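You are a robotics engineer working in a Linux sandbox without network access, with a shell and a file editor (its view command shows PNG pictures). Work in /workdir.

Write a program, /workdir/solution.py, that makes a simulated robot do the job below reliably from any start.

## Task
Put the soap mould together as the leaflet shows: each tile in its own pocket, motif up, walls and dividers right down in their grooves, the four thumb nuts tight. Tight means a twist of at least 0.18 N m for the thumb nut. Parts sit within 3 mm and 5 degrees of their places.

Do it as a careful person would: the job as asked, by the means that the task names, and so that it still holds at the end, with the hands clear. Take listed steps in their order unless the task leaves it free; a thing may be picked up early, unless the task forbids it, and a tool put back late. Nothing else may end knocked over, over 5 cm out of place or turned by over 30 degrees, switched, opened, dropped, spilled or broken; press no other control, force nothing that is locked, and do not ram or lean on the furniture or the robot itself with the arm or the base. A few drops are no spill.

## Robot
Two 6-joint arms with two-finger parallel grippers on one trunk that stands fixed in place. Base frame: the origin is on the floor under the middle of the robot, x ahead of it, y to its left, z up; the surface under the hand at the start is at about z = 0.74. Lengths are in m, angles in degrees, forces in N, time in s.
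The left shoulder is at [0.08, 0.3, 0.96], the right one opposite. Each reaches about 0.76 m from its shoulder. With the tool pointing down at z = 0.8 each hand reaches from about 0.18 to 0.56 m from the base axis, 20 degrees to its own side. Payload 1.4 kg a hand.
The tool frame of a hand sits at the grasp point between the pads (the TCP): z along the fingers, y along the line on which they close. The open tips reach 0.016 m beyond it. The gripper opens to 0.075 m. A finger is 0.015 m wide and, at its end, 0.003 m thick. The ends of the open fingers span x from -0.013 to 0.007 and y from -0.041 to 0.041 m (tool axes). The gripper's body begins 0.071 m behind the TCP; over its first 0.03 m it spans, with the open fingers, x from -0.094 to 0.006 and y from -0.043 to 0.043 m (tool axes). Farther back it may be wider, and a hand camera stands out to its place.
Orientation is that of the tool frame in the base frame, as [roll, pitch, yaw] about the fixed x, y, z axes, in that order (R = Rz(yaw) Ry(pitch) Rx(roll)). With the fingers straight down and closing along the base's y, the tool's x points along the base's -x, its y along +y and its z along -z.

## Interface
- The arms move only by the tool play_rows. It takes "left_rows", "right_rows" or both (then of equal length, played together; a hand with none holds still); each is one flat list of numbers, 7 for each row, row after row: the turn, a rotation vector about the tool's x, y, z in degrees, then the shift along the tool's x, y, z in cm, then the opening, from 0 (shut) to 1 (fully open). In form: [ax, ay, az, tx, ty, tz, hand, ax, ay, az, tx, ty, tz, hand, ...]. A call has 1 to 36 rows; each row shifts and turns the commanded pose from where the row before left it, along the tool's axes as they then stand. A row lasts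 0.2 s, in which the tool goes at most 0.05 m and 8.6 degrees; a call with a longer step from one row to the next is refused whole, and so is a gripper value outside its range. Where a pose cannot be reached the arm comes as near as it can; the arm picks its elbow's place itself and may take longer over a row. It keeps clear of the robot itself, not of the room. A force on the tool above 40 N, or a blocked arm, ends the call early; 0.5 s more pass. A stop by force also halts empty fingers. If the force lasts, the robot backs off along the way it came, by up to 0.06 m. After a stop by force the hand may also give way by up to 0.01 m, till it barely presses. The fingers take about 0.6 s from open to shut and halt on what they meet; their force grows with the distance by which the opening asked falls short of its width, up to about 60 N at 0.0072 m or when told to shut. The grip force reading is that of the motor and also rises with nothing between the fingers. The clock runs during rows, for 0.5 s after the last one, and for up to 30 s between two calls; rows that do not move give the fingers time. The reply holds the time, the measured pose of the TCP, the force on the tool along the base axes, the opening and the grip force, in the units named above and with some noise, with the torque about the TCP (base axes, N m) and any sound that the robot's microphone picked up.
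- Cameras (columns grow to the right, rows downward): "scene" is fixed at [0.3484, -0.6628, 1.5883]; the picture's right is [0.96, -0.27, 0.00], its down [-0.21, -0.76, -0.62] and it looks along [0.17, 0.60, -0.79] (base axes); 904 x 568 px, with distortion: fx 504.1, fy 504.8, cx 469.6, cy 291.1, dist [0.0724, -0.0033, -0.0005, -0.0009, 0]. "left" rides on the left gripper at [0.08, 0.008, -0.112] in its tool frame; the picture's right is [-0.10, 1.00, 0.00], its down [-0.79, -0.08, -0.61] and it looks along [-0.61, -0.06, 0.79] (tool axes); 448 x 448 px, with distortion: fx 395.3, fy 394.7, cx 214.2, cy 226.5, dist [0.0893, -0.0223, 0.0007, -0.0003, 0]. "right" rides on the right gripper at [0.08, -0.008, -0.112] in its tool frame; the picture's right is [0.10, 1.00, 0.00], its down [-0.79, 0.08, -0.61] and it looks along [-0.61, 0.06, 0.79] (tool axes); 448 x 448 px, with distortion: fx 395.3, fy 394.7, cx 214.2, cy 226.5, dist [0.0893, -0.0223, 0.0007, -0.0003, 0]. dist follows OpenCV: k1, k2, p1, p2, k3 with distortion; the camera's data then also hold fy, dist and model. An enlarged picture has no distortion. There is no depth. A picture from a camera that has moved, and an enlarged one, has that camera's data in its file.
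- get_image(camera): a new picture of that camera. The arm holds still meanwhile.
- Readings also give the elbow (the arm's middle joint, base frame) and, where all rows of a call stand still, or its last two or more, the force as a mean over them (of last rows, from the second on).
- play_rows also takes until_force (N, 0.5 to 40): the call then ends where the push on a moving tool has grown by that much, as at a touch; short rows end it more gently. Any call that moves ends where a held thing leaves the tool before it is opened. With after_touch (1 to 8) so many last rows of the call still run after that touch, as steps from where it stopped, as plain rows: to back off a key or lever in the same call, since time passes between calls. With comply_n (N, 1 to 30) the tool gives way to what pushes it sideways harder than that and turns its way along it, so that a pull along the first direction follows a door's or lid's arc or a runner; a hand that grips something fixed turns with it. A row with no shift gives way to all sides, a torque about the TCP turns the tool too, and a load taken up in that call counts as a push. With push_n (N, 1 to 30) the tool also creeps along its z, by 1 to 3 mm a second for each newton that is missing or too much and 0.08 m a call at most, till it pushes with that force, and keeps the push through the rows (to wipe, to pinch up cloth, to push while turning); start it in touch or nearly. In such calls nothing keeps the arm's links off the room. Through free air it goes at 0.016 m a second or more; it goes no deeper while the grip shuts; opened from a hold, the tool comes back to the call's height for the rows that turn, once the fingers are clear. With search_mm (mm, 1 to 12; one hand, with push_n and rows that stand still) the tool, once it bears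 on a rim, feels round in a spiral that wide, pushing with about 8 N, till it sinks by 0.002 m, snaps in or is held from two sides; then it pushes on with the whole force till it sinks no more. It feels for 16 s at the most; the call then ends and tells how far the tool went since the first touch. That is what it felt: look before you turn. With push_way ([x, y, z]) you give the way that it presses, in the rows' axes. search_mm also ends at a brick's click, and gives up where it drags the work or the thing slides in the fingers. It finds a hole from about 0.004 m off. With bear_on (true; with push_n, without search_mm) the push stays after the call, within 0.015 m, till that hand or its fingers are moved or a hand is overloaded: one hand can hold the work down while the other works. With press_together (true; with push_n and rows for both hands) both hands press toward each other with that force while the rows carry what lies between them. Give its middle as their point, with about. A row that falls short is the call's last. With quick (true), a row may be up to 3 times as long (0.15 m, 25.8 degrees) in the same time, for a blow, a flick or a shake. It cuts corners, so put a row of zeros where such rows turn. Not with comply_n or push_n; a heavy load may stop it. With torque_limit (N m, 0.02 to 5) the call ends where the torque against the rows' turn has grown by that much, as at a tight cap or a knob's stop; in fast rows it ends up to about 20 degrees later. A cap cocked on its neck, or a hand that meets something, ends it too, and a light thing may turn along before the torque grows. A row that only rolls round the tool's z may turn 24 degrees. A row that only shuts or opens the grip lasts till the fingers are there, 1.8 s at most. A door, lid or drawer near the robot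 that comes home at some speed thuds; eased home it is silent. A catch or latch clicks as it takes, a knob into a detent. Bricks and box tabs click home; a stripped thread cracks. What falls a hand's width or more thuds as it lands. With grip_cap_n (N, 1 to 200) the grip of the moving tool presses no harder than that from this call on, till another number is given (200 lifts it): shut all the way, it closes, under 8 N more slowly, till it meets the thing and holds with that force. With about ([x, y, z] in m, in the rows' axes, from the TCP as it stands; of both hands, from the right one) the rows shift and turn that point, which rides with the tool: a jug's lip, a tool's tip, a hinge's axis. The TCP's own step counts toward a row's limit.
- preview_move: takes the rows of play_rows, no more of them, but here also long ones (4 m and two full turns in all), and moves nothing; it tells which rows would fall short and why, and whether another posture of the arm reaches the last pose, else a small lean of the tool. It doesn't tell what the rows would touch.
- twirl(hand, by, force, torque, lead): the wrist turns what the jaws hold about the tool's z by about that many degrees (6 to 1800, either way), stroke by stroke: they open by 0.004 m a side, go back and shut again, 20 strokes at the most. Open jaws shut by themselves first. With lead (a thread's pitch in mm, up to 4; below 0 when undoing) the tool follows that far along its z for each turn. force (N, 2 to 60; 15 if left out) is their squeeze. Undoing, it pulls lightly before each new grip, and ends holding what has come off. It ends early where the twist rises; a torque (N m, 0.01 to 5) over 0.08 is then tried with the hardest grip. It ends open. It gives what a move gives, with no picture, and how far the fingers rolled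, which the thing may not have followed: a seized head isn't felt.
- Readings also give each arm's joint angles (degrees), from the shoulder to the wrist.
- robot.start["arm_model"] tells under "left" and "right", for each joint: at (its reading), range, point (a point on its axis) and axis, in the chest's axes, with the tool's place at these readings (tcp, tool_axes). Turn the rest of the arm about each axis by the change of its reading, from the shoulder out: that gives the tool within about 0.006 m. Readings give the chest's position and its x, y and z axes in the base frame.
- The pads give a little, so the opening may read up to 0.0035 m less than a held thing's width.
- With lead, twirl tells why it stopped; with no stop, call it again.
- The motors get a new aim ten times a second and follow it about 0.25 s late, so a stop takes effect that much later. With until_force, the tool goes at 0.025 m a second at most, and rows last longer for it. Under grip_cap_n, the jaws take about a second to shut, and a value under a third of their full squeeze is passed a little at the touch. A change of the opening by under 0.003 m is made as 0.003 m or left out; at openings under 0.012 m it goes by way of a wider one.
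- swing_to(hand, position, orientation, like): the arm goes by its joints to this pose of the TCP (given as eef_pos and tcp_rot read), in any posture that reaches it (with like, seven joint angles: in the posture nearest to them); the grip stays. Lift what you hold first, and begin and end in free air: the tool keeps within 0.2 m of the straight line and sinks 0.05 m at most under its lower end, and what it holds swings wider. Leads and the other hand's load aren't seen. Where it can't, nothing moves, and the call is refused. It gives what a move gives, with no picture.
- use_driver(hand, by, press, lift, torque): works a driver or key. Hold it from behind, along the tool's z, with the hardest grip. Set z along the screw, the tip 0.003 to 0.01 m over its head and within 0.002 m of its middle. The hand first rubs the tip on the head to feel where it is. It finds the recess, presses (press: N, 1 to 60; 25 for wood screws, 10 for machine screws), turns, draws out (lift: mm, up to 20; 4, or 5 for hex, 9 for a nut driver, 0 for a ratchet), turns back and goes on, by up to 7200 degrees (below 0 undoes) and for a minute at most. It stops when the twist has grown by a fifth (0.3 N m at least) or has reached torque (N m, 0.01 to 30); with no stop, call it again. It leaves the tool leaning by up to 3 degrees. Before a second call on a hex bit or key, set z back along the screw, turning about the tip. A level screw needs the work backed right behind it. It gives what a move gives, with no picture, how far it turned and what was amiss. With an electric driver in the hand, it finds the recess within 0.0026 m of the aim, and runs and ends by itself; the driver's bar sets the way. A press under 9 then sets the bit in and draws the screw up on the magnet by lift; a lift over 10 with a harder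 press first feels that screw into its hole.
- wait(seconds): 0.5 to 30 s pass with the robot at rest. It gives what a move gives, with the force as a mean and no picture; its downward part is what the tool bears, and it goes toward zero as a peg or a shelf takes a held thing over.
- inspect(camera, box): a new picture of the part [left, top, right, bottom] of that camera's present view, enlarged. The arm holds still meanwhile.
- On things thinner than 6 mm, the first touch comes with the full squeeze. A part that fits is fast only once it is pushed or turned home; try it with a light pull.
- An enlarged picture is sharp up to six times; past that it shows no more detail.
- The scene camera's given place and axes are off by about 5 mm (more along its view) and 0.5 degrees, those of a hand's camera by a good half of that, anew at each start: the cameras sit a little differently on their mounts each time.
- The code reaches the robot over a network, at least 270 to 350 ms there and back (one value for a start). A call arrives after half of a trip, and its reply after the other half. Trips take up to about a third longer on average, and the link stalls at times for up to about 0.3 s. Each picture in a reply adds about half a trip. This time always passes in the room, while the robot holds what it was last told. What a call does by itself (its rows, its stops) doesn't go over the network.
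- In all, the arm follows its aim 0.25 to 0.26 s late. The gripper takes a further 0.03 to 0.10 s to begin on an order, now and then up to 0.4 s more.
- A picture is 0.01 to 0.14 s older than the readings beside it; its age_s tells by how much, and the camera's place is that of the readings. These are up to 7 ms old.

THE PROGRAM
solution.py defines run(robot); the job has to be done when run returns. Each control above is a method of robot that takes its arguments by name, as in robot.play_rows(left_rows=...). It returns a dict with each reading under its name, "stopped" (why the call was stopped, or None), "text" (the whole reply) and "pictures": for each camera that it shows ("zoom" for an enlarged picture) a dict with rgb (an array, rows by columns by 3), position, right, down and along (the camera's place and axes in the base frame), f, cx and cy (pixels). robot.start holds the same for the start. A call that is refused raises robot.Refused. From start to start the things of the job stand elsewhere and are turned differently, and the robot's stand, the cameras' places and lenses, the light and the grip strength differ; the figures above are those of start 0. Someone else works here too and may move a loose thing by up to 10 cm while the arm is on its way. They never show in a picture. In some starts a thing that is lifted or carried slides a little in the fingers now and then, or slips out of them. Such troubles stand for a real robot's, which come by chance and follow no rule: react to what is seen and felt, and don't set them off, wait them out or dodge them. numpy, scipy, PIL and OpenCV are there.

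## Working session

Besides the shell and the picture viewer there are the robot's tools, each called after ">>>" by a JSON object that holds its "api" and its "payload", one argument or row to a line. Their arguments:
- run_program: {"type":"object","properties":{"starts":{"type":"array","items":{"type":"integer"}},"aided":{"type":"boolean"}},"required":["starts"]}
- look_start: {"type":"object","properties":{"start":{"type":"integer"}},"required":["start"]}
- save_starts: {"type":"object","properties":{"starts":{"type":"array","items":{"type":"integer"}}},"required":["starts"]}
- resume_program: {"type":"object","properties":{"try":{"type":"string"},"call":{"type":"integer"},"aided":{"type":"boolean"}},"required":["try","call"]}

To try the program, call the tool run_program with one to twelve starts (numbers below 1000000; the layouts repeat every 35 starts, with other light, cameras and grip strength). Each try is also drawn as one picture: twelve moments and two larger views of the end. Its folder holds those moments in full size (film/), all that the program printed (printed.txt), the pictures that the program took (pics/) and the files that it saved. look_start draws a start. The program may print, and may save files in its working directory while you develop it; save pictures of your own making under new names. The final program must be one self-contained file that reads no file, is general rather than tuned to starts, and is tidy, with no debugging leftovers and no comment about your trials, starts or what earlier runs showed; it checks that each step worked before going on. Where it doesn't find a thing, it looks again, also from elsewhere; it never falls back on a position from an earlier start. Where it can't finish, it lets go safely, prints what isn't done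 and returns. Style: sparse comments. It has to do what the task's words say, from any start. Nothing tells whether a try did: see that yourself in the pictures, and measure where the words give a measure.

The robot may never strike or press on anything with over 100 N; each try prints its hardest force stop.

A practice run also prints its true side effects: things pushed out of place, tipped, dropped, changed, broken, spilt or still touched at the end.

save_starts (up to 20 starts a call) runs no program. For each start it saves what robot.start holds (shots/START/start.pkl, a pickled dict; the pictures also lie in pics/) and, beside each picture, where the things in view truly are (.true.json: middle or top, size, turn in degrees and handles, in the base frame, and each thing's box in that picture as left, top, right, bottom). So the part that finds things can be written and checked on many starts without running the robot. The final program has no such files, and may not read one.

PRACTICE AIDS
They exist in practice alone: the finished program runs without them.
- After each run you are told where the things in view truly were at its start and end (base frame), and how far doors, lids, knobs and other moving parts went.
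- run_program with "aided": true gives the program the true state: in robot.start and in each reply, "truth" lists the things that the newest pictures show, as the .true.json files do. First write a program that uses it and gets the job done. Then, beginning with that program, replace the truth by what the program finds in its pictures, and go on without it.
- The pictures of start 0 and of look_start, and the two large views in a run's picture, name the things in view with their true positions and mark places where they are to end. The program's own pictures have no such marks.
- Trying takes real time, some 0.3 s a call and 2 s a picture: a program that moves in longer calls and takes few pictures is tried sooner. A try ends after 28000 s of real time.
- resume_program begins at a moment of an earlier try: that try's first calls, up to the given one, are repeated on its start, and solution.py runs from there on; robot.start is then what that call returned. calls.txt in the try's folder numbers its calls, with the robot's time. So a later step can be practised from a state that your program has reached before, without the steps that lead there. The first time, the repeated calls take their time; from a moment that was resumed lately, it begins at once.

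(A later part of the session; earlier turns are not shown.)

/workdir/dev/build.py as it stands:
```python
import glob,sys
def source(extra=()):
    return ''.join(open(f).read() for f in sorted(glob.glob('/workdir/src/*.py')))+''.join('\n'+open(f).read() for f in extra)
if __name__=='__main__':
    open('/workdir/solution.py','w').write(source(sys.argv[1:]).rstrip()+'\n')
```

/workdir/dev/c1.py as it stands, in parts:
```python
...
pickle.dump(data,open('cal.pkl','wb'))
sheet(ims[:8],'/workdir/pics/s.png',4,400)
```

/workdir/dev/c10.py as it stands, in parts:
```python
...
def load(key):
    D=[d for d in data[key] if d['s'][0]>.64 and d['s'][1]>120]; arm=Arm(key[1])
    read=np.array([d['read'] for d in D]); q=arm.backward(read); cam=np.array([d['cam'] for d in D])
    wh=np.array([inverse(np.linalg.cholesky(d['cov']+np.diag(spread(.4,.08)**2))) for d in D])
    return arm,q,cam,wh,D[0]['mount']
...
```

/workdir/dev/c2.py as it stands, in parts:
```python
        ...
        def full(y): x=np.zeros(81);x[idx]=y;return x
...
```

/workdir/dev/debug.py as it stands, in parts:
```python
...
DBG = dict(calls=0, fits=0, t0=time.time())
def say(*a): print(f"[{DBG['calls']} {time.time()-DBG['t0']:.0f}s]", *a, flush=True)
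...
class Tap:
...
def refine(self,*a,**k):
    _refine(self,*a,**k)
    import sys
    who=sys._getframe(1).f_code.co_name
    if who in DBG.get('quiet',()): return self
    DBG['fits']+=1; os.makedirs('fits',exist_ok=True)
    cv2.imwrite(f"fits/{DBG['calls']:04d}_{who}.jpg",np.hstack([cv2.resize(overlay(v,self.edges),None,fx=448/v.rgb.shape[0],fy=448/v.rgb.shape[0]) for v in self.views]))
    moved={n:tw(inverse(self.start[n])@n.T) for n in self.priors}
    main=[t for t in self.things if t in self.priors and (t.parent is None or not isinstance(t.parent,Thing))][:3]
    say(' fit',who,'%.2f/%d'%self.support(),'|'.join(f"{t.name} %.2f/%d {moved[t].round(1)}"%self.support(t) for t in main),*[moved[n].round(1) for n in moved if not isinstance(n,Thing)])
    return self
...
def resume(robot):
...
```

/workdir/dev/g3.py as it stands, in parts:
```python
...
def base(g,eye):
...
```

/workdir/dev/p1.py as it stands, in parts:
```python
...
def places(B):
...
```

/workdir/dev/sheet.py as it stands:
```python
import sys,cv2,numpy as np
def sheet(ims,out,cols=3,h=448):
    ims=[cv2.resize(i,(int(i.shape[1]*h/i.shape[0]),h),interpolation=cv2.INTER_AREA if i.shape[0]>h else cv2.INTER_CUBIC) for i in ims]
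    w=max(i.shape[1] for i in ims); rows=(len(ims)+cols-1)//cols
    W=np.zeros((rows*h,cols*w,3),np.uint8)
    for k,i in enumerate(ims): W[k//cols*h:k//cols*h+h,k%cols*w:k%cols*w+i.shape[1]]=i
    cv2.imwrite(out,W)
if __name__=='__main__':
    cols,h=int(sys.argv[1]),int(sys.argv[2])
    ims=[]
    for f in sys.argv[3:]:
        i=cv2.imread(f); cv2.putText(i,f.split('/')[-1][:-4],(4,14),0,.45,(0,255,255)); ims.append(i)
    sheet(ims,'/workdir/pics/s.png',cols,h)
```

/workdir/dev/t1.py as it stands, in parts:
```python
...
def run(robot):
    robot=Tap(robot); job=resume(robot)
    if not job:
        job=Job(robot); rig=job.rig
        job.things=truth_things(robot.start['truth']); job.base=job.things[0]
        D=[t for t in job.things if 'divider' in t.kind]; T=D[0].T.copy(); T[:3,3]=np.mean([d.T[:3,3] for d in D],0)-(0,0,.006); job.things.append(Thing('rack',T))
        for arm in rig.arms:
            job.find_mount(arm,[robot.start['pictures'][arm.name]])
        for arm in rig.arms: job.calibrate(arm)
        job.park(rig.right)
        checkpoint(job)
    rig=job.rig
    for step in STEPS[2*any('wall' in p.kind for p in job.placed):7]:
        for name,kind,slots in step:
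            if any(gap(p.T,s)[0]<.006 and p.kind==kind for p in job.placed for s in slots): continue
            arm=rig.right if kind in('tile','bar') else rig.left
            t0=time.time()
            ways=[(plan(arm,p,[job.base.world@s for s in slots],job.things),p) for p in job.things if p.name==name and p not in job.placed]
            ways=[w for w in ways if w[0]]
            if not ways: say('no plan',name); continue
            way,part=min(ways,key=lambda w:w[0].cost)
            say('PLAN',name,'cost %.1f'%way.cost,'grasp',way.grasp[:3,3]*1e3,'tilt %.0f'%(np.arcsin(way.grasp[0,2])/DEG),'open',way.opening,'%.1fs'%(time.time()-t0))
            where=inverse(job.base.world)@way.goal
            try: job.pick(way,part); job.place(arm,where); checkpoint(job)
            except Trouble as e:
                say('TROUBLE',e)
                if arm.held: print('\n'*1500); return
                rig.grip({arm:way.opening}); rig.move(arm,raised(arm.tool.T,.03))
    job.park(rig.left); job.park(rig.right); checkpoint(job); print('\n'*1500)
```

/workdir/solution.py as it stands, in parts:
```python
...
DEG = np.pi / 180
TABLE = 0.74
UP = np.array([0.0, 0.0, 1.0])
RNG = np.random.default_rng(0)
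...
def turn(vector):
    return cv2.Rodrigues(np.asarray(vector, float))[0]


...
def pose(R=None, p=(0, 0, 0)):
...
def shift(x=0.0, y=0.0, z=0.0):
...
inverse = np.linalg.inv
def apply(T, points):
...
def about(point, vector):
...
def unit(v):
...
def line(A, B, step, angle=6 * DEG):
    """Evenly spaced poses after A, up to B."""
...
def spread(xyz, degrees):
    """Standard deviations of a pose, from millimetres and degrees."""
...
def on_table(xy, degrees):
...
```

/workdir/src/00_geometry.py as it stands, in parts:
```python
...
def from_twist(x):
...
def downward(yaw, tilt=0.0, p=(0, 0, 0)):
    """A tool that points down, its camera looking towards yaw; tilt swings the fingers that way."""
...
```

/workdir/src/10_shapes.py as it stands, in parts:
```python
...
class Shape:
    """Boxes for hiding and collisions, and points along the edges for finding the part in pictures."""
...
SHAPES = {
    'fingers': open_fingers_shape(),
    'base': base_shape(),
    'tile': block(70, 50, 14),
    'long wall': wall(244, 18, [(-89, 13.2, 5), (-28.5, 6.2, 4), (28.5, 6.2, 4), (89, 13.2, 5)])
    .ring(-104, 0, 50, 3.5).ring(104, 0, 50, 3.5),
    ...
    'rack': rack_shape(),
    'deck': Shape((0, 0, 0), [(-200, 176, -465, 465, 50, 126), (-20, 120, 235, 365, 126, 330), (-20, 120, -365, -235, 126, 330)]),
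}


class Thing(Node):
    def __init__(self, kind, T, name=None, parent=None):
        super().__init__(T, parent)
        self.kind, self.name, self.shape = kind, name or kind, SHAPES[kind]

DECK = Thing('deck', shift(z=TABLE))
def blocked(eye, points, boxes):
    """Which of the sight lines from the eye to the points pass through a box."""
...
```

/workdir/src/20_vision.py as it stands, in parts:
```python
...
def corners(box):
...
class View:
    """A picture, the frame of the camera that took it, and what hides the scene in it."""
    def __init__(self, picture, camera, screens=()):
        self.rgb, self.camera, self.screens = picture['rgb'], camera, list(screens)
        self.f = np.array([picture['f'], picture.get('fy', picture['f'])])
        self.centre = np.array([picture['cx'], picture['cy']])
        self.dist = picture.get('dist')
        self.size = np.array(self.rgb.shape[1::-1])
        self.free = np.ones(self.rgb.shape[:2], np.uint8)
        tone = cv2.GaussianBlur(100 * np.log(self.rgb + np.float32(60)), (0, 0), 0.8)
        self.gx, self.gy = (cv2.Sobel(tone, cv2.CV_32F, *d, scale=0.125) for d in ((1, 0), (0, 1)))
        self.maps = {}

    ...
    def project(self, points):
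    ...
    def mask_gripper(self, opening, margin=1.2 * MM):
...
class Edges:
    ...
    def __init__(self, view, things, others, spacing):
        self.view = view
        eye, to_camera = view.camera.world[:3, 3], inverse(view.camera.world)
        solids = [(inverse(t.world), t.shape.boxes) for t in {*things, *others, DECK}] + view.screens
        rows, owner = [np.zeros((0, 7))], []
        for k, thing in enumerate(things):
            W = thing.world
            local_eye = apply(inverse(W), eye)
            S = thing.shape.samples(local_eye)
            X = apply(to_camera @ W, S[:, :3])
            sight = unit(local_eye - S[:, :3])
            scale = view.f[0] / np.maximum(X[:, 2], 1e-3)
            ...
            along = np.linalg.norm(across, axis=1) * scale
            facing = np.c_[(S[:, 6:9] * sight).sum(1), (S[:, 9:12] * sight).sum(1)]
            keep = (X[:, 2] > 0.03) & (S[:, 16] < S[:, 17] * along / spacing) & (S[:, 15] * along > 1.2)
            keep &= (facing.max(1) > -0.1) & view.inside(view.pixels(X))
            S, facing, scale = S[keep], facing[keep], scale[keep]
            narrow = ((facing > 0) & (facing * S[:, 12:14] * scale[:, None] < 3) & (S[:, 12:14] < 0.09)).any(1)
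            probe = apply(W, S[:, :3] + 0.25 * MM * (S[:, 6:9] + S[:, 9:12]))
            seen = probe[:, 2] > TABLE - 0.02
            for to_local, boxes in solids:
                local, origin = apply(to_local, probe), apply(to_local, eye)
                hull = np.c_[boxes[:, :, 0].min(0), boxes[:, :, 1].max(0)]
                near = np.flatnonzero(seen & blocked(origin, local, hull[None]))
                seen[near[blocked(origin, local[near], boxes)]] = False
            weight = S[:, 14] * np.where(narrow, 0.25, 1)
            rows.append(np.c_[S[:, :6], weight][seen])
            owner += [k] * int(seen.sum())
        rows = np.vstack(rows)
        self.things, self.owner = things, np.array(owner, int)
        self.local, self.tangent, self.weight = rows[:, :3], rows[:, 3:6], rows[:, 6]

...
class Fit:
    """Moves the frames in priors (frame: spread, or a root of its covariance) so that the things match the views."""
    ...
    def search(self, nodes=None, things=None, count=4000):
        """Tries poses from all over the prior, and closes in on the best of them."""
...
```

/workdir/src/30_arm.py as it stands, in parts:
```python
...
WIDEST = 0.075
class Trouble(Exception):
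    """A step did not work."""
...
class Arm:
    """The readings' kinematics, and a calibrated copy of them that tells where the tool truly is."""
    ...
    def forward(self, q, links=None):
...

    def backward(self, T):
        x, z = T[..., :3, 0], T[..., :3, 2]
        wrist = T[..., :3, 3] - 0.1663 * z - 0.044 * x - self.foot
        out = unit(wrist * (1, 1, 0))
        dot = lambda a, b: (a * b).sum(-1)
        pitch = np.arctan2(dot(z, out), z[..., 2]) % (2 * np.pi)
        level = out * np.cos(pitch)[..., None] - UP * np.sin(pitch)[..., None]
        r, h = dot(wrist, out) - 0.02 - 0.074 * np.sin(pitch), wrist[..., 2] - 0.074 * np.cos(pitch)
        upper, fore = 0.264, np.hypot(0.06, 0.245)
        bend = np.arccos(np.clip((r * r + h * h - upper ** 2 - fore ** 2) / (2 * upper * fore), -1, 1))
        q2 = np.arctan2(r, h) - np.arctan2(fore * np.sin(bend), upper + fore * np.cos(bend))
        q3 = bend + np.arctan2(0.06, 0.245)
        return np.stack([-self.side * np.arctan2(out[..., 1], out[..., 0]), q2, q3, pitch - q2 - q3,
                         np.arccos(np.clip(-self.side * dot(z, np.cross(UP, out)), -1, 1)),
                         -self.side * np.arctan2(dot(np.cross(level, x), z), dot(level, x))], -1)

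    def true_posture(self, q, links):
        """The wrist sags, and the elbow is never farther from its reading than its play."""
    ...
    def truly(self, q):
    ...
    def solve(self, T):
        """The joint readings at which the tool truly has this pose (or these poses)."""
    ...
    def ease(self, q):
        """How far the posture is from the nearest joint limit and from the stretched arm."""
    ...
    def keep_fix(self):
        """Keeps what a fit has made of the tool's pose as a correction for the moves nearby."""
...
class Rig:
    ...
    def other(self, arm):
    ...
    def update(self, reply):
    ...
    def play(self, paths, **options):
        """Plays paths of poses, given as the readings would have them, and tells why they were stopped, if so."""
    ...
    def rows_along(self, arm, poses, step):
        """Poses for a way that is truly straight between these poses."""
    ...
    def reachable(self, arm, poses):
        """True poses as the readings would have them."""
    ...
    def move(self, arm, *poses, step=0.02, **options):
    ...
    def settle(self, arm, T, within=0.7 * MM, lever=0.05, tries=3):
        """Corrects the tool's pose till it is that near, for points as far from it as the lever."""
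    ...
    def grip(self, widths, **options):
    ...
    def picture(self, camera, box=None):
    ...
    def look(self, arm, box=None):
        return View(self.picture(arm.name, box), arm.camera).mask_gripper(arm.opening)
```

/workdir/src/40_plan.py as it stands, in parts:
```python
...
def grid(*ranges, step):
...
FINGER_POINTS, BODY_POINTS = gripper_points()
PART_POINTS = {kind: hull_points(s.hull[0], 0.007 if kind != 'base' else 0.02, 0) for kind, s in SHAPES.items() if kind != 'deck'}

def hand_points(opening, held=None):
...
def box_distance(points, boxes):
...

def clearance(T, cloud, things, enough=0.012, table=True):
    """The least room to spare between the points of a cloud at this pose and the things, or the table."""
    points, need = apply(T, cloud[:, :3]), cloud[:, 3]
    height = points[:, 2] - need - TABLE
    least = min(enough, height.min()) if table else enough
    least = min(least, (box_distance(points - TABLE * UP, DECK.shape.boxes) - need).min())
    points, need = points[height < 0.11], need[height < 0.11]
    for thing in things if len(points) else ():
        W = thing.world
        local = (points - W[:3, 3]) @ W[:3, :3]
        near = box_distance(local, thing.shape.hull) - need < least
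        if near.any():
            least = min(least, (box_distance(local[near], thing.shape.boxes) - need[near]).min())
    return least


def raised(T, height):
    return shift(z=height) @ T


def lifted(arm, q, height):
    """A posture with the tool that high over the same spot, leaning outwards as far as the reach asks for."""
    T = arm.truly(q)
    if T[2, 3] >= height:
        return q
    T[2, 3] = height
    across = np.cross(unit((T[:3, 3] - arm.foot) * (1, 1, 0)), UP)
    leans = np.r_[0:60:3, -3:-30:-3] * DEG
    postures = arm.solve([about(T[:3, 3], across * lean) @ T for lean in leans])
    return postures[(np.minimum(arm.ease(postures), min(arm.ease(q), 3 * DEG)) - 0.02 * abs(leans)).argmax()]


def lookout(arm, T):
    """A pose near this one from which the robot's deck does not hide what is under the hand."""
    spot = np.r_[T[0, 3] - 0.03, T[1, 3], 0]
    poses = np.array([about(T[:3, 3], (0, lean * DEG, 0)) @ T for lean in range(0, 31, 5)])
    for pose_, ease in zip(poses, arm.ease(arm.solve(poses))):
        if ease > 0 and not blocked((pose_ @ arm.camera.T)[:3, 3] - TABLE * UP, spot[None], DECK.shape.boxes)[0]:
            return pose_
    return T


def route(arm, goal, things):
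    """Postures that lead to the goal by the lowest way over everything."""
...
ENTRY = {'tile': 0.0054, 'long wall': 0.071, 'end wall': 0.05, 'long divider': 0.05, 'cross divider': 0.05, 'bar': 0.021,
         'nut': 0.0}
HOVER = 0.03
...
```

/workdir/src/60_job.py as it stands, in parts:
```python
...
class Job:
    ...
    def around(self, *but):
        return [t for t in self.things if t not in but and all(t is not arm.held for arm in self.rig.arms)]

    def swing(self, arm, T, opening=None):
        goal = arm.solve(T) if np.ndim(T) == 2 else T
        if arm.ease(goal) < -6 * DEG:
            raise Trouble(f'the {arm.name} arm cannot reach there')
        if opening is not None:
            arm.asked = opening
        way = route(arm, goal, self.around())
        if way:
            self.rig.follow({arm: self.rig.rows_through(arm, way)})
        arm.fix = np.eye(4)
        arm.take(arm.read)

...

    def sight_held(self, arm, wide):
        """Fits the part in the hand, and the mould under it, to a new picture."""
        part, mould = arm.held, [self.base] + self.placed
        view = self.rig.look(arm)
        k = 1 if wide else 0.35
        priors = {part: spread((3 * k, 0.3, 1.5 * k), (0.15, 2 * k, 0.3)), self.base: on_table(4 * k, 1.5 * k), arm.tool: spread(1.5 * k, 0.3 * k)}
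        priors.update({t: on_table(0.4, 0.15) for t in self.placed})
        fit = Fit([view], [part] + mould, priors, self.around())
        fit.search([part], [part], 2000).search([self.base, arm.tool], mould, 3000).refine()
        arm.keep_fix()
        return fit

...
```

```bash
cd /workdir && python - <<'EOF'
p='src/10_shapes.py'; s=open(p).read()
s=s.replace("""(-20, 120, -365, -235, 126, 330)]),
""","""(-20, 120, -365, -235, 126, 330)]),
    'upper arm': Shape((0, 0, 0), [(-30, 70, -55, 55, -50, 310)]),
    'forearm': Shape((0, 0, 0), [(-85, 75, -60, 60, 215, 340), (-85, 10, -50, 50, 340, 550)]),
    'wrist': Shape((0, 0, 0), [(-85, 5, -50, 50, 470, 625)]),
    'hand': Shape((0, 0, 0), [(-86, -2, -42, 42, -210, -100), (-97, 8, -55, 55, -100, -55), (0, 100, -22, 22, -142, -106)]),
    'finger': Shape((0, 0, 0), [(-13, 8, 0, 5, 7, 17), (-23, 8, 0, 7, -3, 7), (-35, 8, 0, 9, -13, -3), (-46, 8, 0, 13, -23, -13),
                                (-67, 8, 0, 20, -37, -23), (-97, 8, 0, 28, -55, -37)]),
""")
open(p,'w').write(s)

p='src/20_vision.py'; s=open(p).read()
s=s.replace("self.rgb, self.camera, self.screens = picture['rgb'], camera, list(screens)","self.rgb, self.camera, self.screens = picture['rgb'], camera, [DECK, *screens]")
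s=s.replace("solids = [(inverse(t.world), t.shape.boxes) for t in {*things, *others, DECK}] + view.screens","solids = [(inverse(t.world), t.shape) for t in {*things, *others, *view.screens}]")
s=s.replace("""            for to_local, boxes in solids:""","""            for to_local, solid in solids:""")
s=s.replace("""                hull = np.c_[boxes[:, :, 0].min(0), boxes[:, :, 1].max(0)]
                near = np.flatnonzero(seen & blocked(origin, local, hull[None]))
                seen[near[blocked(origin, local[near], boxes)]] = False""","""                near = np.flatnonzero(seen & blocked(origin, local, solid.hull))
                seen[near[blocked(origin, local[near], solid.boxes)]] = False""")
open(p,'w').write(s)

p='src/30_arm.py'; s=open(p).read()
s=s.replace("""    def backward(self, T):""","""    def body(self):
        T, parts = np.eye(4), [Thing('hand', self.tool.T)]
        for kind, screw, angle in zip((None, 'upper arm', 'forearm', 'wrist'), self.screws, self.true_posture(self.q, self.links)):
            T = T @ (np.eye(4) + np.sin(angle) * screw + (1 - np.cos(angle)) * screw @ screw)
            parts += [Thing(kind, T @ shift(*self.foot))] if kind else []
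        return parts + [Thing('finger', self.tool.T @ np.diag([1, side, 1, 1]) @ shift(y=self.opening / 2)) for side in (1, -1)]

    def backward(self, T):""")
s=s.replace("return View(self.picture(arm.name, box), arm.camera).mask_gripper(arm.opening)","return View(self.picture(arm.name, box), arm.camera, self.other(arm).body()).mask_gripper(arm.opening)")
open(p,'w').write(s)

p='src/40_plan.py'; s=open(p).read()
s=s.replace("for kind, s in SHAPES.items() if kind != 'deck'}","for kind, s in SHAPES.items() if s.size.any()}")
a=s.index("def clearance("); b=s.index("def raised(")
s=s[:a]+'''def clearance(T, cloud, things, enough=0.012, table=True):
    """The least room to spare between the points of a cloud at this pose and the things, the deck or the table."""
    points, need = apply(T, cloud[:, :3]), cloud[:, 3]
    least = min(enough, (points[:, 2] - need).min() - TABLE) if table else enough
    low, high = (points - need[:, None]).min(0), (points + need[:, None]).max(0)
    for thing in [DECK, *things]:
        W, hull = thing.world, thing.shape.hull
        middle, half = apply(W, hull[0].mean(1)), abs(W[:3, :3]) @ np.ptp(hull[0], axis=1) / 2
        if np.maximum(low - middle - half, middle - half - high).max() < least:
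            local = (points - W[:3, 3]) @ W[:3, :3]
            near = box_distance(local, hull) - need < least
            if near.any():
                least = min(least, (box_distance(local[near], thing.shape.boxes) - need[near]).min())
    return least


def in_sight(eye, points, things):
    hidden = [blocked(apply(inverse(t.world), eye), apply(inverse(t.world), points), t.shape.boxes) for t in [DECK, *things]]
    return ~np.any(hidden, 0)


def viewpoints(arm, target, distances, slopes=(25, 85), count=3000):
    """Postures from which the hand's camera sees the target over the fingers, with the directions that it looks in."""
    azimuth, slope, roll = RNG.uniform((-np.pi, slopes[0] * DEG, -np.pi), (np.pi, slopes[1] * DEG, np.pi), (count, 3)).T
    ways = np.c_[np.cos(azimuth) * np.cos(slope), np.sin(azimuth) * np.cos(slope), -np.sin(slope)]
    level = unit(np.cross(ways, UP))
    right = level * np.cos(roll)[:, None] + np.cross(ways, level) * np.sin(roll)[:, None]
    C = np.tile(np.eye(4), (count, 1, 1))
    C[:, :3] = np.stack([right, np.cross(ways, right), ways, target - ways * RNG.uniform(*distances, (count, 1))], -1)
    poses = C @ pose(turn((-0.2, 0, 0))) @ inverse(arm.camera.T)
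    postures = arm.solve(poses)
    good = (arm.ease(postures) > 4 * DEG) & (poses[:, 0, 3] > 0.22) & (poses[:, 2, 2] < -0.3)
    return postures[good], ways[good]


'''+s[b:]
s=s.replace("""        if ease > 0 and not blocked((pose_ @ arm.camera.T)[:3, 3] - TABLE * UP, spot[None], DECK.shape.boxes)[0]:""","""        if ease > 0 and in_sight((pose_ @ arm.camera.T)[:3, 3], spot[None], [])[0]:""").replace("spot = np.r_[T[0, 3] - 0.03, T[1, 3], 0]","spot = np.r_[T[0, 3] - 0.03, T[1, 3], TABLE]")
open(p,'w').write(s)

p='src/60_job.py'; s=open(p).read()
s=s.replace("""        return [t for t in self.things if t not in but and all(t is not arm.held for arm in self.rig.arms)]
""","""        return [t for t in self.things if t not in but]

    def obstacles(self, arm):
        return self.around(arm.held) + self.rig.other(arm).body()
""")
s=s.replace("way = route(arm, goal, self.around())","way = route(arm, goal, self.obstacles(arm))")
a=s.index("    def sight_held(")
s=s[:a]+'''    def observe(self, arm, goal, part):
        """Brings this hand's camera to where it sees the ends of the part go into their places."""
        length, _, height = part.shape.size
        entry = ENTRY[part.kind]
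        points = apply(goal, grid((-length / 2, length / 2), (0, 0), (max(entry, height) + 0.002, entry + height), step=length / 6))
        postures, ways = viewpoints(arm, points.mean(0), (0.06 + 0.85 * length, 0.2 + 0.85 * length), (25, 60))
        cameras = arm.truly(postures) @ arm.camera.T
        facing = abs(ways @ goal[:3, 1]) if part.kind != 'nut' else np.hypot(*ways.T[:2])
        worth = facing - 2 * np.linalg.norm(cameras[:, :3, 3] - points.mean(0), axis=1) - 0.05 * abs(postures - arm.q).max(1)
        things, cloud, best = self.obstacles(arm), hand_points(WIDEST), (-np.inf, None)
        hand = self.rig.other(arm).body()
        things += [Thing(t.kind, raised(t.world, rise)) for t in hand for rise in (-entry - 0.012, 0.03)]
        for i in np.argsort(-worth)[:200]:
            if worth[i] < best[0]:
                break
            X = apply(inverse(cameras[i]), points)
            uv = X[:, :2] / X[:, 2:]
            seen = (abs(uv[:, 0]) < 0.5) & (uv[:, 1] > -0.54) & (uv[:, 1] < 0.1) & in_sight(cameras[i, :3, 3], points, hand)
            value = worth[i] + 2 * (seen.mean() - 1)
            if value > best[0] and clearance(arm.truly(postures[i]), cloud, things, 0.03) >= 0.025:
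                best = value, postures[i]
        if best[1] is not None:
            self.swing(arm, best[1], WIDEST)
        return best[1] is not None

    def watch(self, arms, part, doubt):
        """Fits the part, and the mould under it, to new pictures from these hands."""
        k = doubt
        mould = [self.base] + [t for t in self.placed if t is not part]
        priors = {t: on_table(0.35 * k, 0.1 * k) for t in mould if t.kind != 'tile'}
        priors.update({arm.tool: spread(1.5 * k, 0.3 * k) for arm in arms})
        priors[self.base] = on_table(3 * k, 1.2 * k)
        priors[part] = spread((3 * k, 0.3, 2 * k), (0.15, 3 * k, 0.25)) if part is arms[0].held else spread((1, 1, 3), (0.5, 2, 0.4))
        fit = Fit([self.rig.look(arm) for arm in arms], [part] + mould, priors, self.things, spacing=4)
        fit.search([self.base] + [arm.tool for arm in arms], mould, 4000).search([part], [part], 3000).refine()
        for arm in arms:
            arm.keep_fix()
        return fit

    def misfit(self, part, where):
        """How far each corner of the part's underside is from its place."""
        points = corners(part.shape.hull[0])[::2]
        return apply(inverse(self.base.world @ where) @ part.world, points) - points

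    def place(self, arm, where):
        rig, part = self.rig, arm.held
        entry = ENTRY[part.kind]
        tool_at = lambda height: raised(self.base.world @ where @ inverse(part.T), height)
        self.swing(arm, tool_at(entry + 0.012))
        arms = [arm]
        if part.kind != 'tile' and self.observe(rig.other(arm), self.base.world @ where, part):
            arms.append(rig.other(arm))
        self.watch(arms, part, 1)
        for _ in range(3):
            rig.settle(arm, tool_at(entry + 0.0025), 0.0005, 0.07, 3)
            self.watch(arms, part, 0.35)
            say('   hover', (self.misfit(part, where)[[0, 3]] * 1e3 - (0, 0, entry * 1e3)).round(1).ravel())
            if abs(self.misfit(part, where)[:, :2]).max() < 0.0007:
                break
        for attempt in range(8):
            self.rig.play({arm: rig.reachable(arm, self.stirred(part, arm.tool.T, tool_at(entry - 0.004), min(0.001 * attempt, 0.002)))})
            self.watch(arms, part, 0.6)
            say('   dip', attempt, (self.misfit(part, where)[[0, 3]] * 1e3 - (0, 0, entry * 1e3)).round(1).ravel(), rig.reply[arm.name + '_ft_force'], 'lag', (arm.tool.T[:3, 3] - tool_at(entry - 0.004)[:3, 3]) * 1e3)
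            if self.misfit(part, where)[:, 2].max() < entry - 0.002:
                break
        else:
            raise Trouble(f'the {part.name} does not go in')
        for attempt in range(6):
            if attempt == 0:
                rig.play({arm: rig.rows_along(arm, [tool_at(-0.002)], 0.005)}, until_force=18)
            else:
                T = tool_at(self.misfit(part, where)[:, 2].mean())
                self.press(arm, self.stirred(part, T, T, min(0.001 * attempt, 0.002)), 8)
            self.watch(arms, part, 0.6)
            say('   down', attempt, (self.misfit(part, where)[[0, 3]] * 1e3).round(1).ravel(), rig.reply[arm.name + '_ft_force'], 'lag', (arm.tool.T[:3, 3] - tool_at(0)[:3, 3]) * 1e3)
            if self.misfit(part, where)[:, 2].max() < 0.002:
                break
        else:
            raise Trouble(f'the {part.name} does not go home')
        rig.grip({arm: part.shape.size[1] + 0.004})
        arm.held = None
        part.parent, part.T = self.base, where.copy()
        self.placed.append(part)
        rig.move(arm, raised(arm.tool.T, HOVER), step=0.015)
        self.watch(arms, part, 0.6)
        say('  CHECK', part.name, (self.misfit(part, where)[[0, 3]] * 1e3).round(1).ravel())
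        part.T = where.copy()

    def stirred(self, part, start, end, size):
        """Poses from start to end, and then round and round the end."""
        middle, lever = (end @ part.T)[:3, 3], part.shape.size[0] / 2
        poses = line(start, end, 0.002)
        for i, k in enumerate(np.arange(14) * np.pi / 3 + RNG.uniform(0, 6) if size else ()):
            r = size * min((i + 2) / 8, 1)
            poses.append(shift(r * np.cos(k), r * np.sin(k)) @ about(middle, UP * 0.6 * r / lever * np.sin(0.6 * k)) @ end)
        return poses + [end]

    def press(self, arm, poses, force=4, **options):
        """Lets the tool creep straight down while it goes through these poses."""
        path = self.rig.reachable(arm, poses + [raised(poses[-1], -0.01)])
        way = arm.read[:3, :3].T @ unit(path.pop()[:3, 3] - path[-1][:3, 3])
        return self.rig.play({arm: path}, push_n=force, push_way=way.tolist(), **options)
'''
open(p,'w').write(s)
p='dev/debug.py'; s=open(p).read()
s=s.replace("cv2.imwrite(f\"fits/{DBG['calls']:04d}_{who}.jpg\"","cv2.imwrite(f\"fits/{DBG['calls']:04d}_{who}.jpg\"")
s=s.replace("print('\\n'*1500)","")
open(p,'w').write(s)
EOF
sed -i "s/print('\\\\n'\*1500)/print(' '*2100+'.')/g" dev/t1.py; grep -n "2100" dev/t1.py | head -3; python dev/build.py dev/debug.py dev/t1.py; python -c "
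exec(open('/workdir/solution.py').read())
import time
a=Arm('right'); a.q=np.array([-40,12,92,76,90,0])*DEG
t=time.time(); q,w=viewpoints(a,np.array([.42,0.05,.81]),(.2,.34),(25,60)); print(len(q),time.time()-t, np.histogram(np.arctan2(w[:,1],w[:,0])/DEG,12,(-180,180))[0])
"
```

```text
28:                if arm.held: print(' '*2100+'.'); return
30:    job.park(rig.left); job.park(rig.right); checkpoint(job); print(' '*2100+'.')
562 0.02855205535888672 [  0   0   0   0   9  52 144 150 145  55   7   0]
```

>>> {"api": "resume_program", "payload": {
  "try": "016_start7",
  "call": 138,
  "aided": true
}}

```text
start 7: the program ran to its end; ended at 642 s after 272 calls; force stops 0; side effects: none; picture: runs/019_start7/film.png
truly, at the start (base frame, m): mould base middle [0.427, -0.029, 0.786], turned 86.0 degrees; pink motif tile middle [0.367, -0.356, 0.747], turned -97.0 degrees; yellow motif tile middle [0.283, -0.449, 0.747], turned 12.0 degrees; teal motif tile middle [0.362, -0.235, 0.747], turned 142.0 degrees; purple motif tile middle [0.256, -0.26, 0.747], turned 57.0 degrees; orange motif tile middle [0.365, -0.543, 0.747], turned -110.0 degrees; blue motif tile middle [0.266, -0.356, 0.747], turned -93.0 degrees; long wall middle [0.248, 0.221, 0.765], turned -91.0 degrees; end wall middle [0.347, 0.213, 0.765], turned 96.0 degrees; cross divider middle [0.501, 0.212, 0.771], turned -93.0 degrees; clamp bar middle [0.45, -0.286, 0.745], turned -85.0 degrees; long wall middle [0.29, 0.22, 0.765], turned 92.0 degrees; end wall middle [0.404, 0.215, 0.765], turned -100.0 degrees; cross divider middle [0.541, 0.21, 0.771], turned -93.0 degrees; clamp bar middle [0.62, -0.4, 0.745], turned 5.0 degrees; long divider middle [0.461, 0.214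, 0.771], turned -93.0 degrees
truly, at the end (base frame, m): mould base middle [0.426, -0.029, 0.786], turned 86.0 degrees; pink motif tile middle [0.385, -0.084, 0.762], turned -94.0 degrees; yellow motif tile middle [0.388, -0.026, 0.762], turned 87.0 degrees; teal motif tile middle [0.392, 0.03, 0.762], turned 86.0 degrees; purple motif tile middle [0.256, -0.26, 0.747], turned 57.0 degrees; orange motif tile middle [0.3, -0.536, 0.747], turned -110.0 degrees; blue motif tile middle [0.266, -0.356, 0.747], turned -93.0 degrees; long wall middle [0.343, -0.024, 0.785], turned -94.0 degrees; end wall middle [0.421, -0.118, 0.785], turned -3.0 degrees; cross divider middle [0.428, -0.001, 0.785], turned 177.0 degrees; clamp bar middle [0.42, -0.132, 0.815], turned -3.0 degrees; long wall middle [0.51, -0.034, 0.785], turned 86.0 degrees; end wall middle [0.432, 0.06, 0.785], turned 176.0 degrees; cross divider middle [0.425, -0.058, 0.785], turned -3.0 degrees; clamp bar middle [0.433, 0.075, 0.815], turned -3.0 degrees; long divider middle [0.426, -0.029, 0.785], turned 87.0 degrees
-0.4 -0.1 -0.7 -0.1  0.   0.1] [ 0.2 -0.2 -0.1 -0.1  0.1 -0.1]
[404 521s]    down 0 [-0.4  0.4  0.  -0.5  0.8  0.1] [0.8, -0.4, 5.2] lag [-0.37  0.53  0.06]
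[408 534s]  fit watch 0.83/1235 base 0.69/120 [-0.5 -0.4  0.   0.   0.  -0.1] [ 0.4  0.3  1.2  0.1 -0.  -0.1] [-0.4  0.  -0.1  0.   0.   0. ]
[408 534s]   CHECK bar [-0.5  0.7  0.4 -0.6  1.2  0.4]
[408 534s] checkpoint
[410 538s] checkpoint
                                                                                                                                                                                                                                                                                                                                                                                                                                                                                                                                                                                                                                                                                                                                                                                                                                                                                                                                                                                                                                                                                                                                                                                                                                                                                                                                                                                                                                                                                                                                                                                                                                                                                                                                                                                                                                                                                                                                                                                                                                                                                                                                                                                    .
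```

```bash
cd /workdir
grep -E "PLAN|hover|dip|down|CHECK|TROUBLE|STOPPED|no plan" runs/019_start7/printed.txt | cut -c1-140
```

```text
[138 0s] PLAN end wall cost 0.0 grasp [ 0.6  -0.   47.01] tilt -5 open 0.03 0.0s
[156 35s]    hover [-0.3  1.2  2.4 -0.2  0.6  2.2]
[159 39s]    hover [ 0.7 -0.1  1.5  0.7 -0.5  1.7]
[164 46s]    hover [-0.5  0.1  4.4 -0.5  0.   3.8]
[167 52s]    dip 0 [ 1.  -0.7 -2.1  1.1 -0.8 -1.1] [0.8, -0.6, -1.0] lag [-0.71  0.8   2.37]
[170 67s]    dip 1 [-0.4  0.2 -4.1 -0.4  0.3 -4.5] [-1.1, 1.7, -0.3] lag [ 0.33 -0.36 -0.29]
[173 80s]    down 0 [ 0.8 -0.1  0.5  0.7  0.2  1.4] [2.1, 0.1, 3.6] lag [-0.49  0.03  0.91]
[177 87s]   CHECK end wall [ 0.1  0.1 -0.2  0.1  0.1  1.5]
[177 87s] PLAN end wall cost 7.6 grasp [-5.87  0.   47.79] tilt 25 open 0.03 0.0s
[197 121s]    hover [ 2.4 -2.7  6.6  2.4 -2.9  7.2]
[202 129s]    hover [-1.4  2.2  0.9 -1.3  2.   0.7]
[207 135s]    hover [-0.3  0.6  2.5 -0.3  0.3  2.4]
[210 141s]    dip 0 [-0.6  1.2 -5.4 -0.7  1.8 -5.6] [2.6, -2.6, 0.0] lag [-0.52  0.85 -1.5 ]
[213 155s]    down 0 [0.4 0.5 2.1 0.4 0.5 2.1] [0.3, 0.0, 0.0] lag [0.39 0.51 2.08]
[216 175s]    down 1 [ 1.2  0.9 -0.2  1.2  0.6  0.5] [-4.6, 5.3, 7.8] lag [1.03 0.51 0.14]
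[220 183s]   CHECK end wall [ 1.   0.5 -1.1  1.1  0.   0.2]
[220 183s] PLAN long divider cost 0.1 grasp [ 1.95 -0.   49.39] tilt -10 open 0.023 0.0s
[240 216s]    hover [-2.5  0.3  3.5 -2.5 -0.4  2.7]
[245 221s]    hover [0.7 0.2 1.6 0.7 0.3 1.6]
[248 228s]    dip 0 [ 0.7  0.1 -2.   0.7 -0.1 -1.8] [0.3, 0.6, 0.5] lag [-0.    0.62  2.13]
[251 241s]    dip 1 [-0.3 -0.1 -5.1 -0.3  0.1 -5.3] [0.9, -1.3, 0.3] lag [-0.01 -0.29 -1.18]
[254 249s]    down 0 [-0.6 -0.1  1.1 -0.6 -0.2 -0.2] [1.6, 0.2, 3.3] lag [ 0.41 -0.28  0.45]
[258 256s]   CHECK long divider [-0.4 -0.3  0.5 -0.4  0.   0.1]
[258 256s] PLAN cross divider cost 0.6 grasp [-16.05  -0.    49.39] tilt -10 open 0.023 0.1s
[278 292s]    hover [-0.   0.3  2.4 -0.   0.5  2.1]
[281 299s]    dip 0 [ 0.6 -0.3 -4.9  0.6 -0.1 -4.8] [2.8, -1.8, -0.4] lag [-0.54  0.29 -0.84]
[284 311s]    down 0 [-0.6  0.2  0.4 -0.6  0.3  0.2] [-3.8, 3.6, 0.5] lag [ 0.46 -0.27  0.33]
[288 320s]   CHECK cross divider [-0.6  0.2  0.1 -0.6 -0.   0.1]
[288 320s] PLAN cross divider cost 1.3 grasp [-22.6    0.    49.79] tilt 20 open 0.023 0.0s
[308 351s]    hover [ 0.9  0.2  2.   0.9 -0.   2.1]
[313 357s]    hover [-0.4  1.6  1.5 -0.4  1.3  1.1]
[318 363s]    hover [0.6 0.6 3.6 0.6 1.  4.1]
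[321 369s]    dip 0 [ 0.8  0.5 -2.4  0.7  0.9 -1.8] [-0.8, 0.1, 1.6] lag [0.58 0.54 1.82]
[324 383s]    dip 1 [ 0.1  0.4 -5.4  0.1 -0.4 -5.8] [0.1, -0.6, 0.5] lag [ 0.29  0.02 -1.54]
[327 394s]    down 0 [0.3 0.2 0.3 0.3 0.2 0.4] [-0.7, 0.0, 2.6] lag [ 0.28 -0.04  0.33]
[331 401s]   CHECK cross divider [ 0.3  0.3 -0.1  0.3  0.3  0.4]
[331 401s] PLAN bar cost 2.2 grasp [-5.87  0.   18.79] tilt 25 open 0.052000000000000005 0.1s
[355 438s]    hover [ 0.1 -0.8 -0.2  0.2 -1.3 -0.3]
[360 444s]    hover [ 0.5 -0.5  2.9  0.6 -1.   3.1]
[365 450s]    hover [0.7 0.7 3.9 0.6 1.2 3.7]
[368 458s]    dip 0 [-0.5 -0.6 -6.1 -0.5 -0.6 -6.8] [2.9, 2.6, -0.7] lag [-0.49 -0.63 -2.42]
[371 468s]    down 0 [ 0.8 -0.1 -0.1  0.9 -0.7  0.5] [2.0, 2.2, 1.0] lag [ 0.75 -0.47  0.17]
[375 475s]   CHECK bar [ 0.8 -0.2 -0.4  0.7 -0.1  0.4]
[375 475s] PLAN bar cost 1.0 grasp [-0.6   0.   18.01] tilt 5 open 0.052000000000000005 0.1s
[393 503s]    hover [ 0.8 -0.2  1.9  0.7  0.7  2.5]
[398 509s]    hover [-0.1 -0.   2.7 -0.1  0.2  3.3]
[401 513s]    dip 0 [ 0.2  0.7 -3.   0.1  0.8 -3.3] [-1.5, -0.1, -0.5] lag [0.23 0.67 0.83]
[404 521s]    down 0 [-0.4  0.4  0.  -0.5  0.8  0.1] [0.8, -0.4, 5.2] lag [-0.37  0.53  0.06]
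[408 534s]   CHECK bar [-0.5  0.7  0.4 -0.6  1.2  0.4]
```

```bash
cd /workdir && cat dev/k0.py dev/k1.py | head -60; ls runs/008_start0 runs/009_start0 runs/010_start12 runs/011_start0 | head -50
```

```text
import numpy as np, pickle
from scipy.spatial.transform import Rotation as Rot
def rv(v): return Rot.from_rotvec(v).as_matrix()
def zero_model(m):
    idx=[0,1,3,4,5,6]
    at=np.radians(np.array(m['at'])[idx]); P=np.array(m['point'])[idx]; A=np.array(m['axis'])[idx]
    A/=np.linalg.norm(A,axis=1)[:,None]
    t=np.array(m['tcp']); R=np.array(m['tool_axes']).T
    for i in range(6):
        Q=rv(-A[i]*at[i])
        t=Q@(t-P[i])+P[i]; R=Q@R
        for j in range(i+1,6):
            P[j]=Q@(P[j]-P[i])+P[i]; A[j]=Q@A[j]
    return P,A,t,R
np.set_printoptions(precision=4,suppress=True,linewidth=160)
for s in (0,3,11):
    d=pickle.load(open(f'/workdir/shots/{s}/start.pkl','rb'))
    for h in ('left','right'):
        P,A,t,R=zero_model(d['arm_model'][h])
        print(s,h); print(np.c_[P,A]); print(t,R.ravel())
        p=d['pictures'][h]
        Rt=Rot.from_euler('xyz',d[h+'_tcp_rot'],degrees=True).as_matrix()
        print('cam',Rt.T@(p['position']-d[h+'_eef_pos']),Rt.T@p['right'],Rt.T@p['down'],Rt.T@p['along'])
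for s in range(35):
    d=pickle.load(open(f'/workdir/shots/{s}/start.pkl','rb'))
    p=d['pictures']['left'];print(s,p['f'],p['fy'],p['cx'],p['cy'],p['dist']) if s<5 else 0
exec(open('/workdir/dev/lib0.py').read())
np.set_printoptions(precision=2,suppress=True,linewidth=170)
import sys
for s in (0,11):
    L=pickle.load(open(f'/workdir/runs/011_start{s}/log.pkl','rb'))
    prev=None
    for i,l in enumerate(L):
        qc=np.degrees(ik('right',l['cmd'])); qg=np.degrees(ik('right',l['got']))
        if s==0 and (i<5 or i%2==0 or l['tag']!='ramp') or s==11 and i>50:
            print(i,l['tag'],'dcmd',qc-prev if prev is not None else '', 'err',qg-qc,'mm',(l['got'][:3,3]-l['cmd'][:3,3])*1000)
        prev=qc
runs/008_start0:
calls.txt
film
film.png
log.pkl
pics
printed.txt
solution.py

runs/009_start0:
calls.txt
film
film.png
log.pkl
pics
printed.txt
solution.py

runs/010_start12:
calls.txt
film
film.png
log.pkl
pics
printed.txt
solution.py

runs/011_start0:
calls.txt
film
film.png
log.pkl
pics
printed.txt
solution.py
```

```bash
cd /workdir && cat > dev/t2.py <<'EOF'
def run(robot):
    robot=Tap(robot); job=resume(robot); rig=job.rig; arm=rig.left
    out=[]
    for slopes in ((70,85),(25,32)):
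        q,w=viewpoints(arm,np.array([.25,0.0,.75]),(.22,.28),slopes)
        ok=[i for i in range(len(q)) if clearance(arm.truly(q[i]),hand_points(WIDEST),job.obstacles(arm),.03)>.02 and w[i][0]<.3]
        job.swing(arm,q[ok[0]],WIDEST)
        v=rig.look(arm)
        nuts=[t for t in DBG['truth'] if 'nut' in t['name']]; say(nuts)
        for n in nuts[:2]:
            u=v.project(np.array(n['centre'])[None])[0]
            p=rig.picture('left',np.r_[u-45,u+45].clip(0,447)); out.append((p,arm.camera.world,n))
    pickle.dump(out,open('log.pkl','wb'))
    # small moves
    arm=rig.right; log=[]
    for base in (downward(0.5,0,(.42,-.2,.86)),downward(-.6,.4,(.55,-.15,.87))):
        job.swing(arm,base); cmd=arm.read.copy()
        for i in range(45):
            s=RNG.choice([0.3,1,3]); d=from_twist(RNG.normal(size=6)*spread(s,s*.25))
            goal=arm.read@d if i%3 else arm.forward(arm.solve(base))@d
            cmd=cmd@inverse(arm.read)@goal; q0=arm.q.copy()
            rig.play({arm:[goal]}); q1=arm.q.copy()
            if i%5==0: rig.play({arm:[arm.read]*3})
            log.append((q0,arm.backward(goal),arm.backward(cmd),q1,arm.q.copy()))
    pickle.dump(log,open('moves.pkl','wb'))
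    print(' '*2100+'.')
EOF
python dev/build.py dev/debug.py dev/t2.py
```

```text
(no output)
```

>>> {"api": "resume_program", "payload": {
  "try": "019_start7",
  "call": 410,
  "aided": true
}}

```text
start 7: the program ran to its end; ended at 780 s after 114 calls; force stops 0; side effects: none; picture: runs/020_start7/film.png
truly, at the start (base frame, m): mould base middle [0.427, -0.029, 0.786], turned 86.0 degrees; pink motif tile middle [0.367, -0.356, 0.747], turned -97.0 degrees; yellow motif tile middle [0.283, -0.449, 0.747], turned 12.0 degrees; teal motif tile middle [0.362, -0.235, 0.747], turned 142.0 degrees; purple motif tile middle [0.256, -0.26, 0.747], turned 57.0 degrees; orange motif tile middle [0.365, -0.543, 0.747], turned -110.0 degrees; blue motif tile middle [0.266, -0.356, 0.747], turned -93.0 degrees; long wall middle [0.248, 0.221, 0.765], turned -91.0 degrees; end wall middle [0.347, 0.213, 0.765], turned 96.0 degrees; cross divider middle [0.501, 0.212, 0.771], turned -93.0 degrees; clamp bar middle [0.45, -0.286, 0.745], turned -85.0 degrees; long wall middle [0.29, 0.22, 0.765], turned 92.0 degrees; end wall middle [0.404, 0.215, 0.765], turned -100.0 degrees; cross divider middle [0.541, 0.21, 0.771], turned -93.0 degrees; clamp bar middle [0.62, -0.4, 0.745], turned 5.0 degrees; long divider middle [0.461, 0.214, 0.771], turned -93.0 degrees
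truly, at the end (base frame, m): mould base middle [0.426, -0.029, 0.786], turned 86.0 degrees; pink motif tile middle [0.385, -0.084, 0.762], turned -94.0 degrees; yellow motif tile middle [0.388, -0.026, 0.762], turned 87.0 degrees; teal motif tile middle [0.392, 0.03, 0.762], turned 86.0 degrees; purple motif tile middle [0.256, -0.26, 0.747], turned 57.0 degrees; orange motif tile middle [0.3, -0.536, 0.747], turned -110.0 degrees; blue motif tile middle [0.266, -0.356, 0.747], turned -93.0 degrees; long wall middle [0.343, -0.024, 0.785], turned -94.0 degrees; end wall middle [0.421, -0.118, 0.785], turned -3.0 degrees; cross divider middle [0.428, -0.001, 0.785], turned 177.0 degrees; clamp bar middle [0.42, -0.132, 0.815], turned -3.0 degrees; long wall middle [0.51, -0.034, 0.785], turned 86.0 degrees; end wall middle [0.432, 0.06, 0.785], turned 176.0 degrees; cross divider middle [0.425, -0.058, 0.785], turned -3.0 degrees; clamp bar middle [0.433, 0.075, 0.815], turned -3.0 degrees; long divider middle [0.426, -0.029, 0.785], turned 87.0 degrees
[410 400s] resumed /workdir/runs/019_start7/ck/410.pkl
[412 405s] []
[414 408s] []
                                                                                                                                                                                                                                                                                                                                                                                                                                                                                                                                                                                                                                                                                                                                                                                                                                                                                                                                                                                                                                                                                                                                                                                                                                                                                          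                                                                                                                                                                                                                                                                                                                                                                                                                                                                                                                                                                                                                                                                                                                                                                                                                                                                                          .
```

```bash
cd /workdir && ls runs/020_start7 runs/020_start7/pics | tr '\n' ' '; cat > dev/k2.py <<'EOF'
from core import *
L=pickle.load(open('/workdir/runs/020_start7/moves.pkl','rb'))
q0,g,c,q1,q2=[np.array(x)/DEG for x in zip(*L)]
print('creep after hold',abs(q2-q1)[::5].max(0))
print('err rms',(q1-g).std(0))
W=np.full((600,1500,3),255,np.uint8)
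for j in range(6):
    ox,oy=j%3*500+250,j//3*300+150
    cv2.line(W,(ox-240,oy),(ox+240,oy),(200,200,200)); cv2.line(W,(ox,oy-140),(ox,oy+140),(200,200,200))
    for h,col in ((slice(0,45),(0,0,255)),(slice(45,90),(255,0,0))):
        lag=(c-q1)[h,j]; lag=lag-np.median(lag); mv=(q1-q0)[h,j]
        for a,b in zip(mv,lag): cv2.circle(W,(int(ox+np.clip(a,-2,2)*120),int(oy-b*200)),3,col,-1)
    cv2.putText(W,f'J{j+1} x: moved +-2deg, y: cmd-got +-0.7deg',(ox-240,oy-130),0,.45,(0,0,0))
cv2.imwrite('/workdir/pics/s.png',W)
EOF
cd dev; python k2.py
```

```text
runs/020_start7: calls.txt film film.png log.pkl moves.pkl pics printed.txt solution.py  runs/020_start7/pics: 462_left.json 462_left.png 464_left.json 464_left.png creep after hold [0.  0.1 0.1 0.1 0.1 0.1]
err rms [0.096 0.373 0.556 0.449 0.262 0.281]
```

View /workdir/pics/s.png

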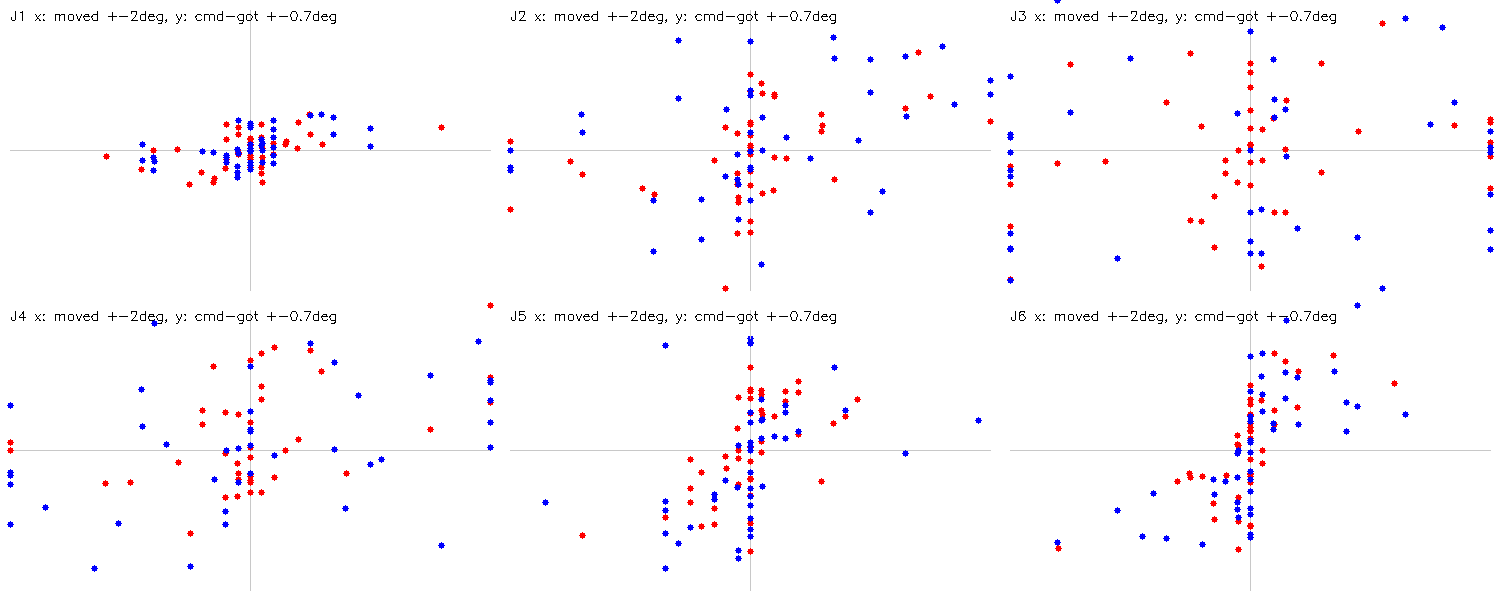

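```bash
cd /workdir && python dev/sheet.py 2 448 runs/020_start7/pics/46[24]_left.png; grep -l "thumb nut" runs/*/pics/*.true.json 2>/dev/null | head -3; grep -o '"name": "thumb nut"[^}]*}' shots/12/pics/*.true.json shots/17/pics/*.true.json
```

```text
shots/12/pics/000_left.true.json:"name": "thumb nut", "centre": [0.336, 0.09, 0.747], "size": [0.026, 0.024, 0.015], "yaw": -158.0, "tilt": 0, "foot_top_z": [0.74, 0.755], "box": [131, 46, 159, 77]}
shots/12/pics/000_right.true.json:"name": "thumb nut", "centre": [0.336, 0.09, 0.747], "size": [0.026, 0.024, 0.015], "yaw": -158.0, "tilt": 0, "foot_top_z": [0.74, 0.755], "box": [445, 126, 450, 145]}
shots/12/pics/000_scene.true.json:"name": "thumb nut", "centre": [0.336, 0.09, 0.747], "size": [0.026, 0.024, 0.015], "yaw": -158.0, "tilt": 0, "foot_top_z": [0.74, 0.755], "box": [540, 376, 557, 391]}
shots/17/pics/000_left.true.json:"name": "thumb nut", "centre": [0.323, 0.133, 0.747], "size": [0.026, 0.024, 0.015], "yaw": 67.0, "tilt": 0, "foot_top_z": [0.74, 0.755], "box": [183, 51, 213, 85]}
shots/17/pics/000_right.true.json:"name": "thumb nut", "centre": [0.323, 0.133, 0.747], "size": [0.026, 0.024, 0.015], "yaw": 67.0, "tilt": 0, "foot_top_z": [0.74, 0.755], "box": [442, 121, 450, 145]}
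shots/17/pics/000_scene.true.json:"name": "thumb nut", "centre": [0.323, 0.133, 0.747], "size": [0.026, 0.024, 0.015], "yaw": 67.0, "tilt": 0, "foot_top_z": [0.74, 0.755], "box": [546, 311, 560, 325]}
```

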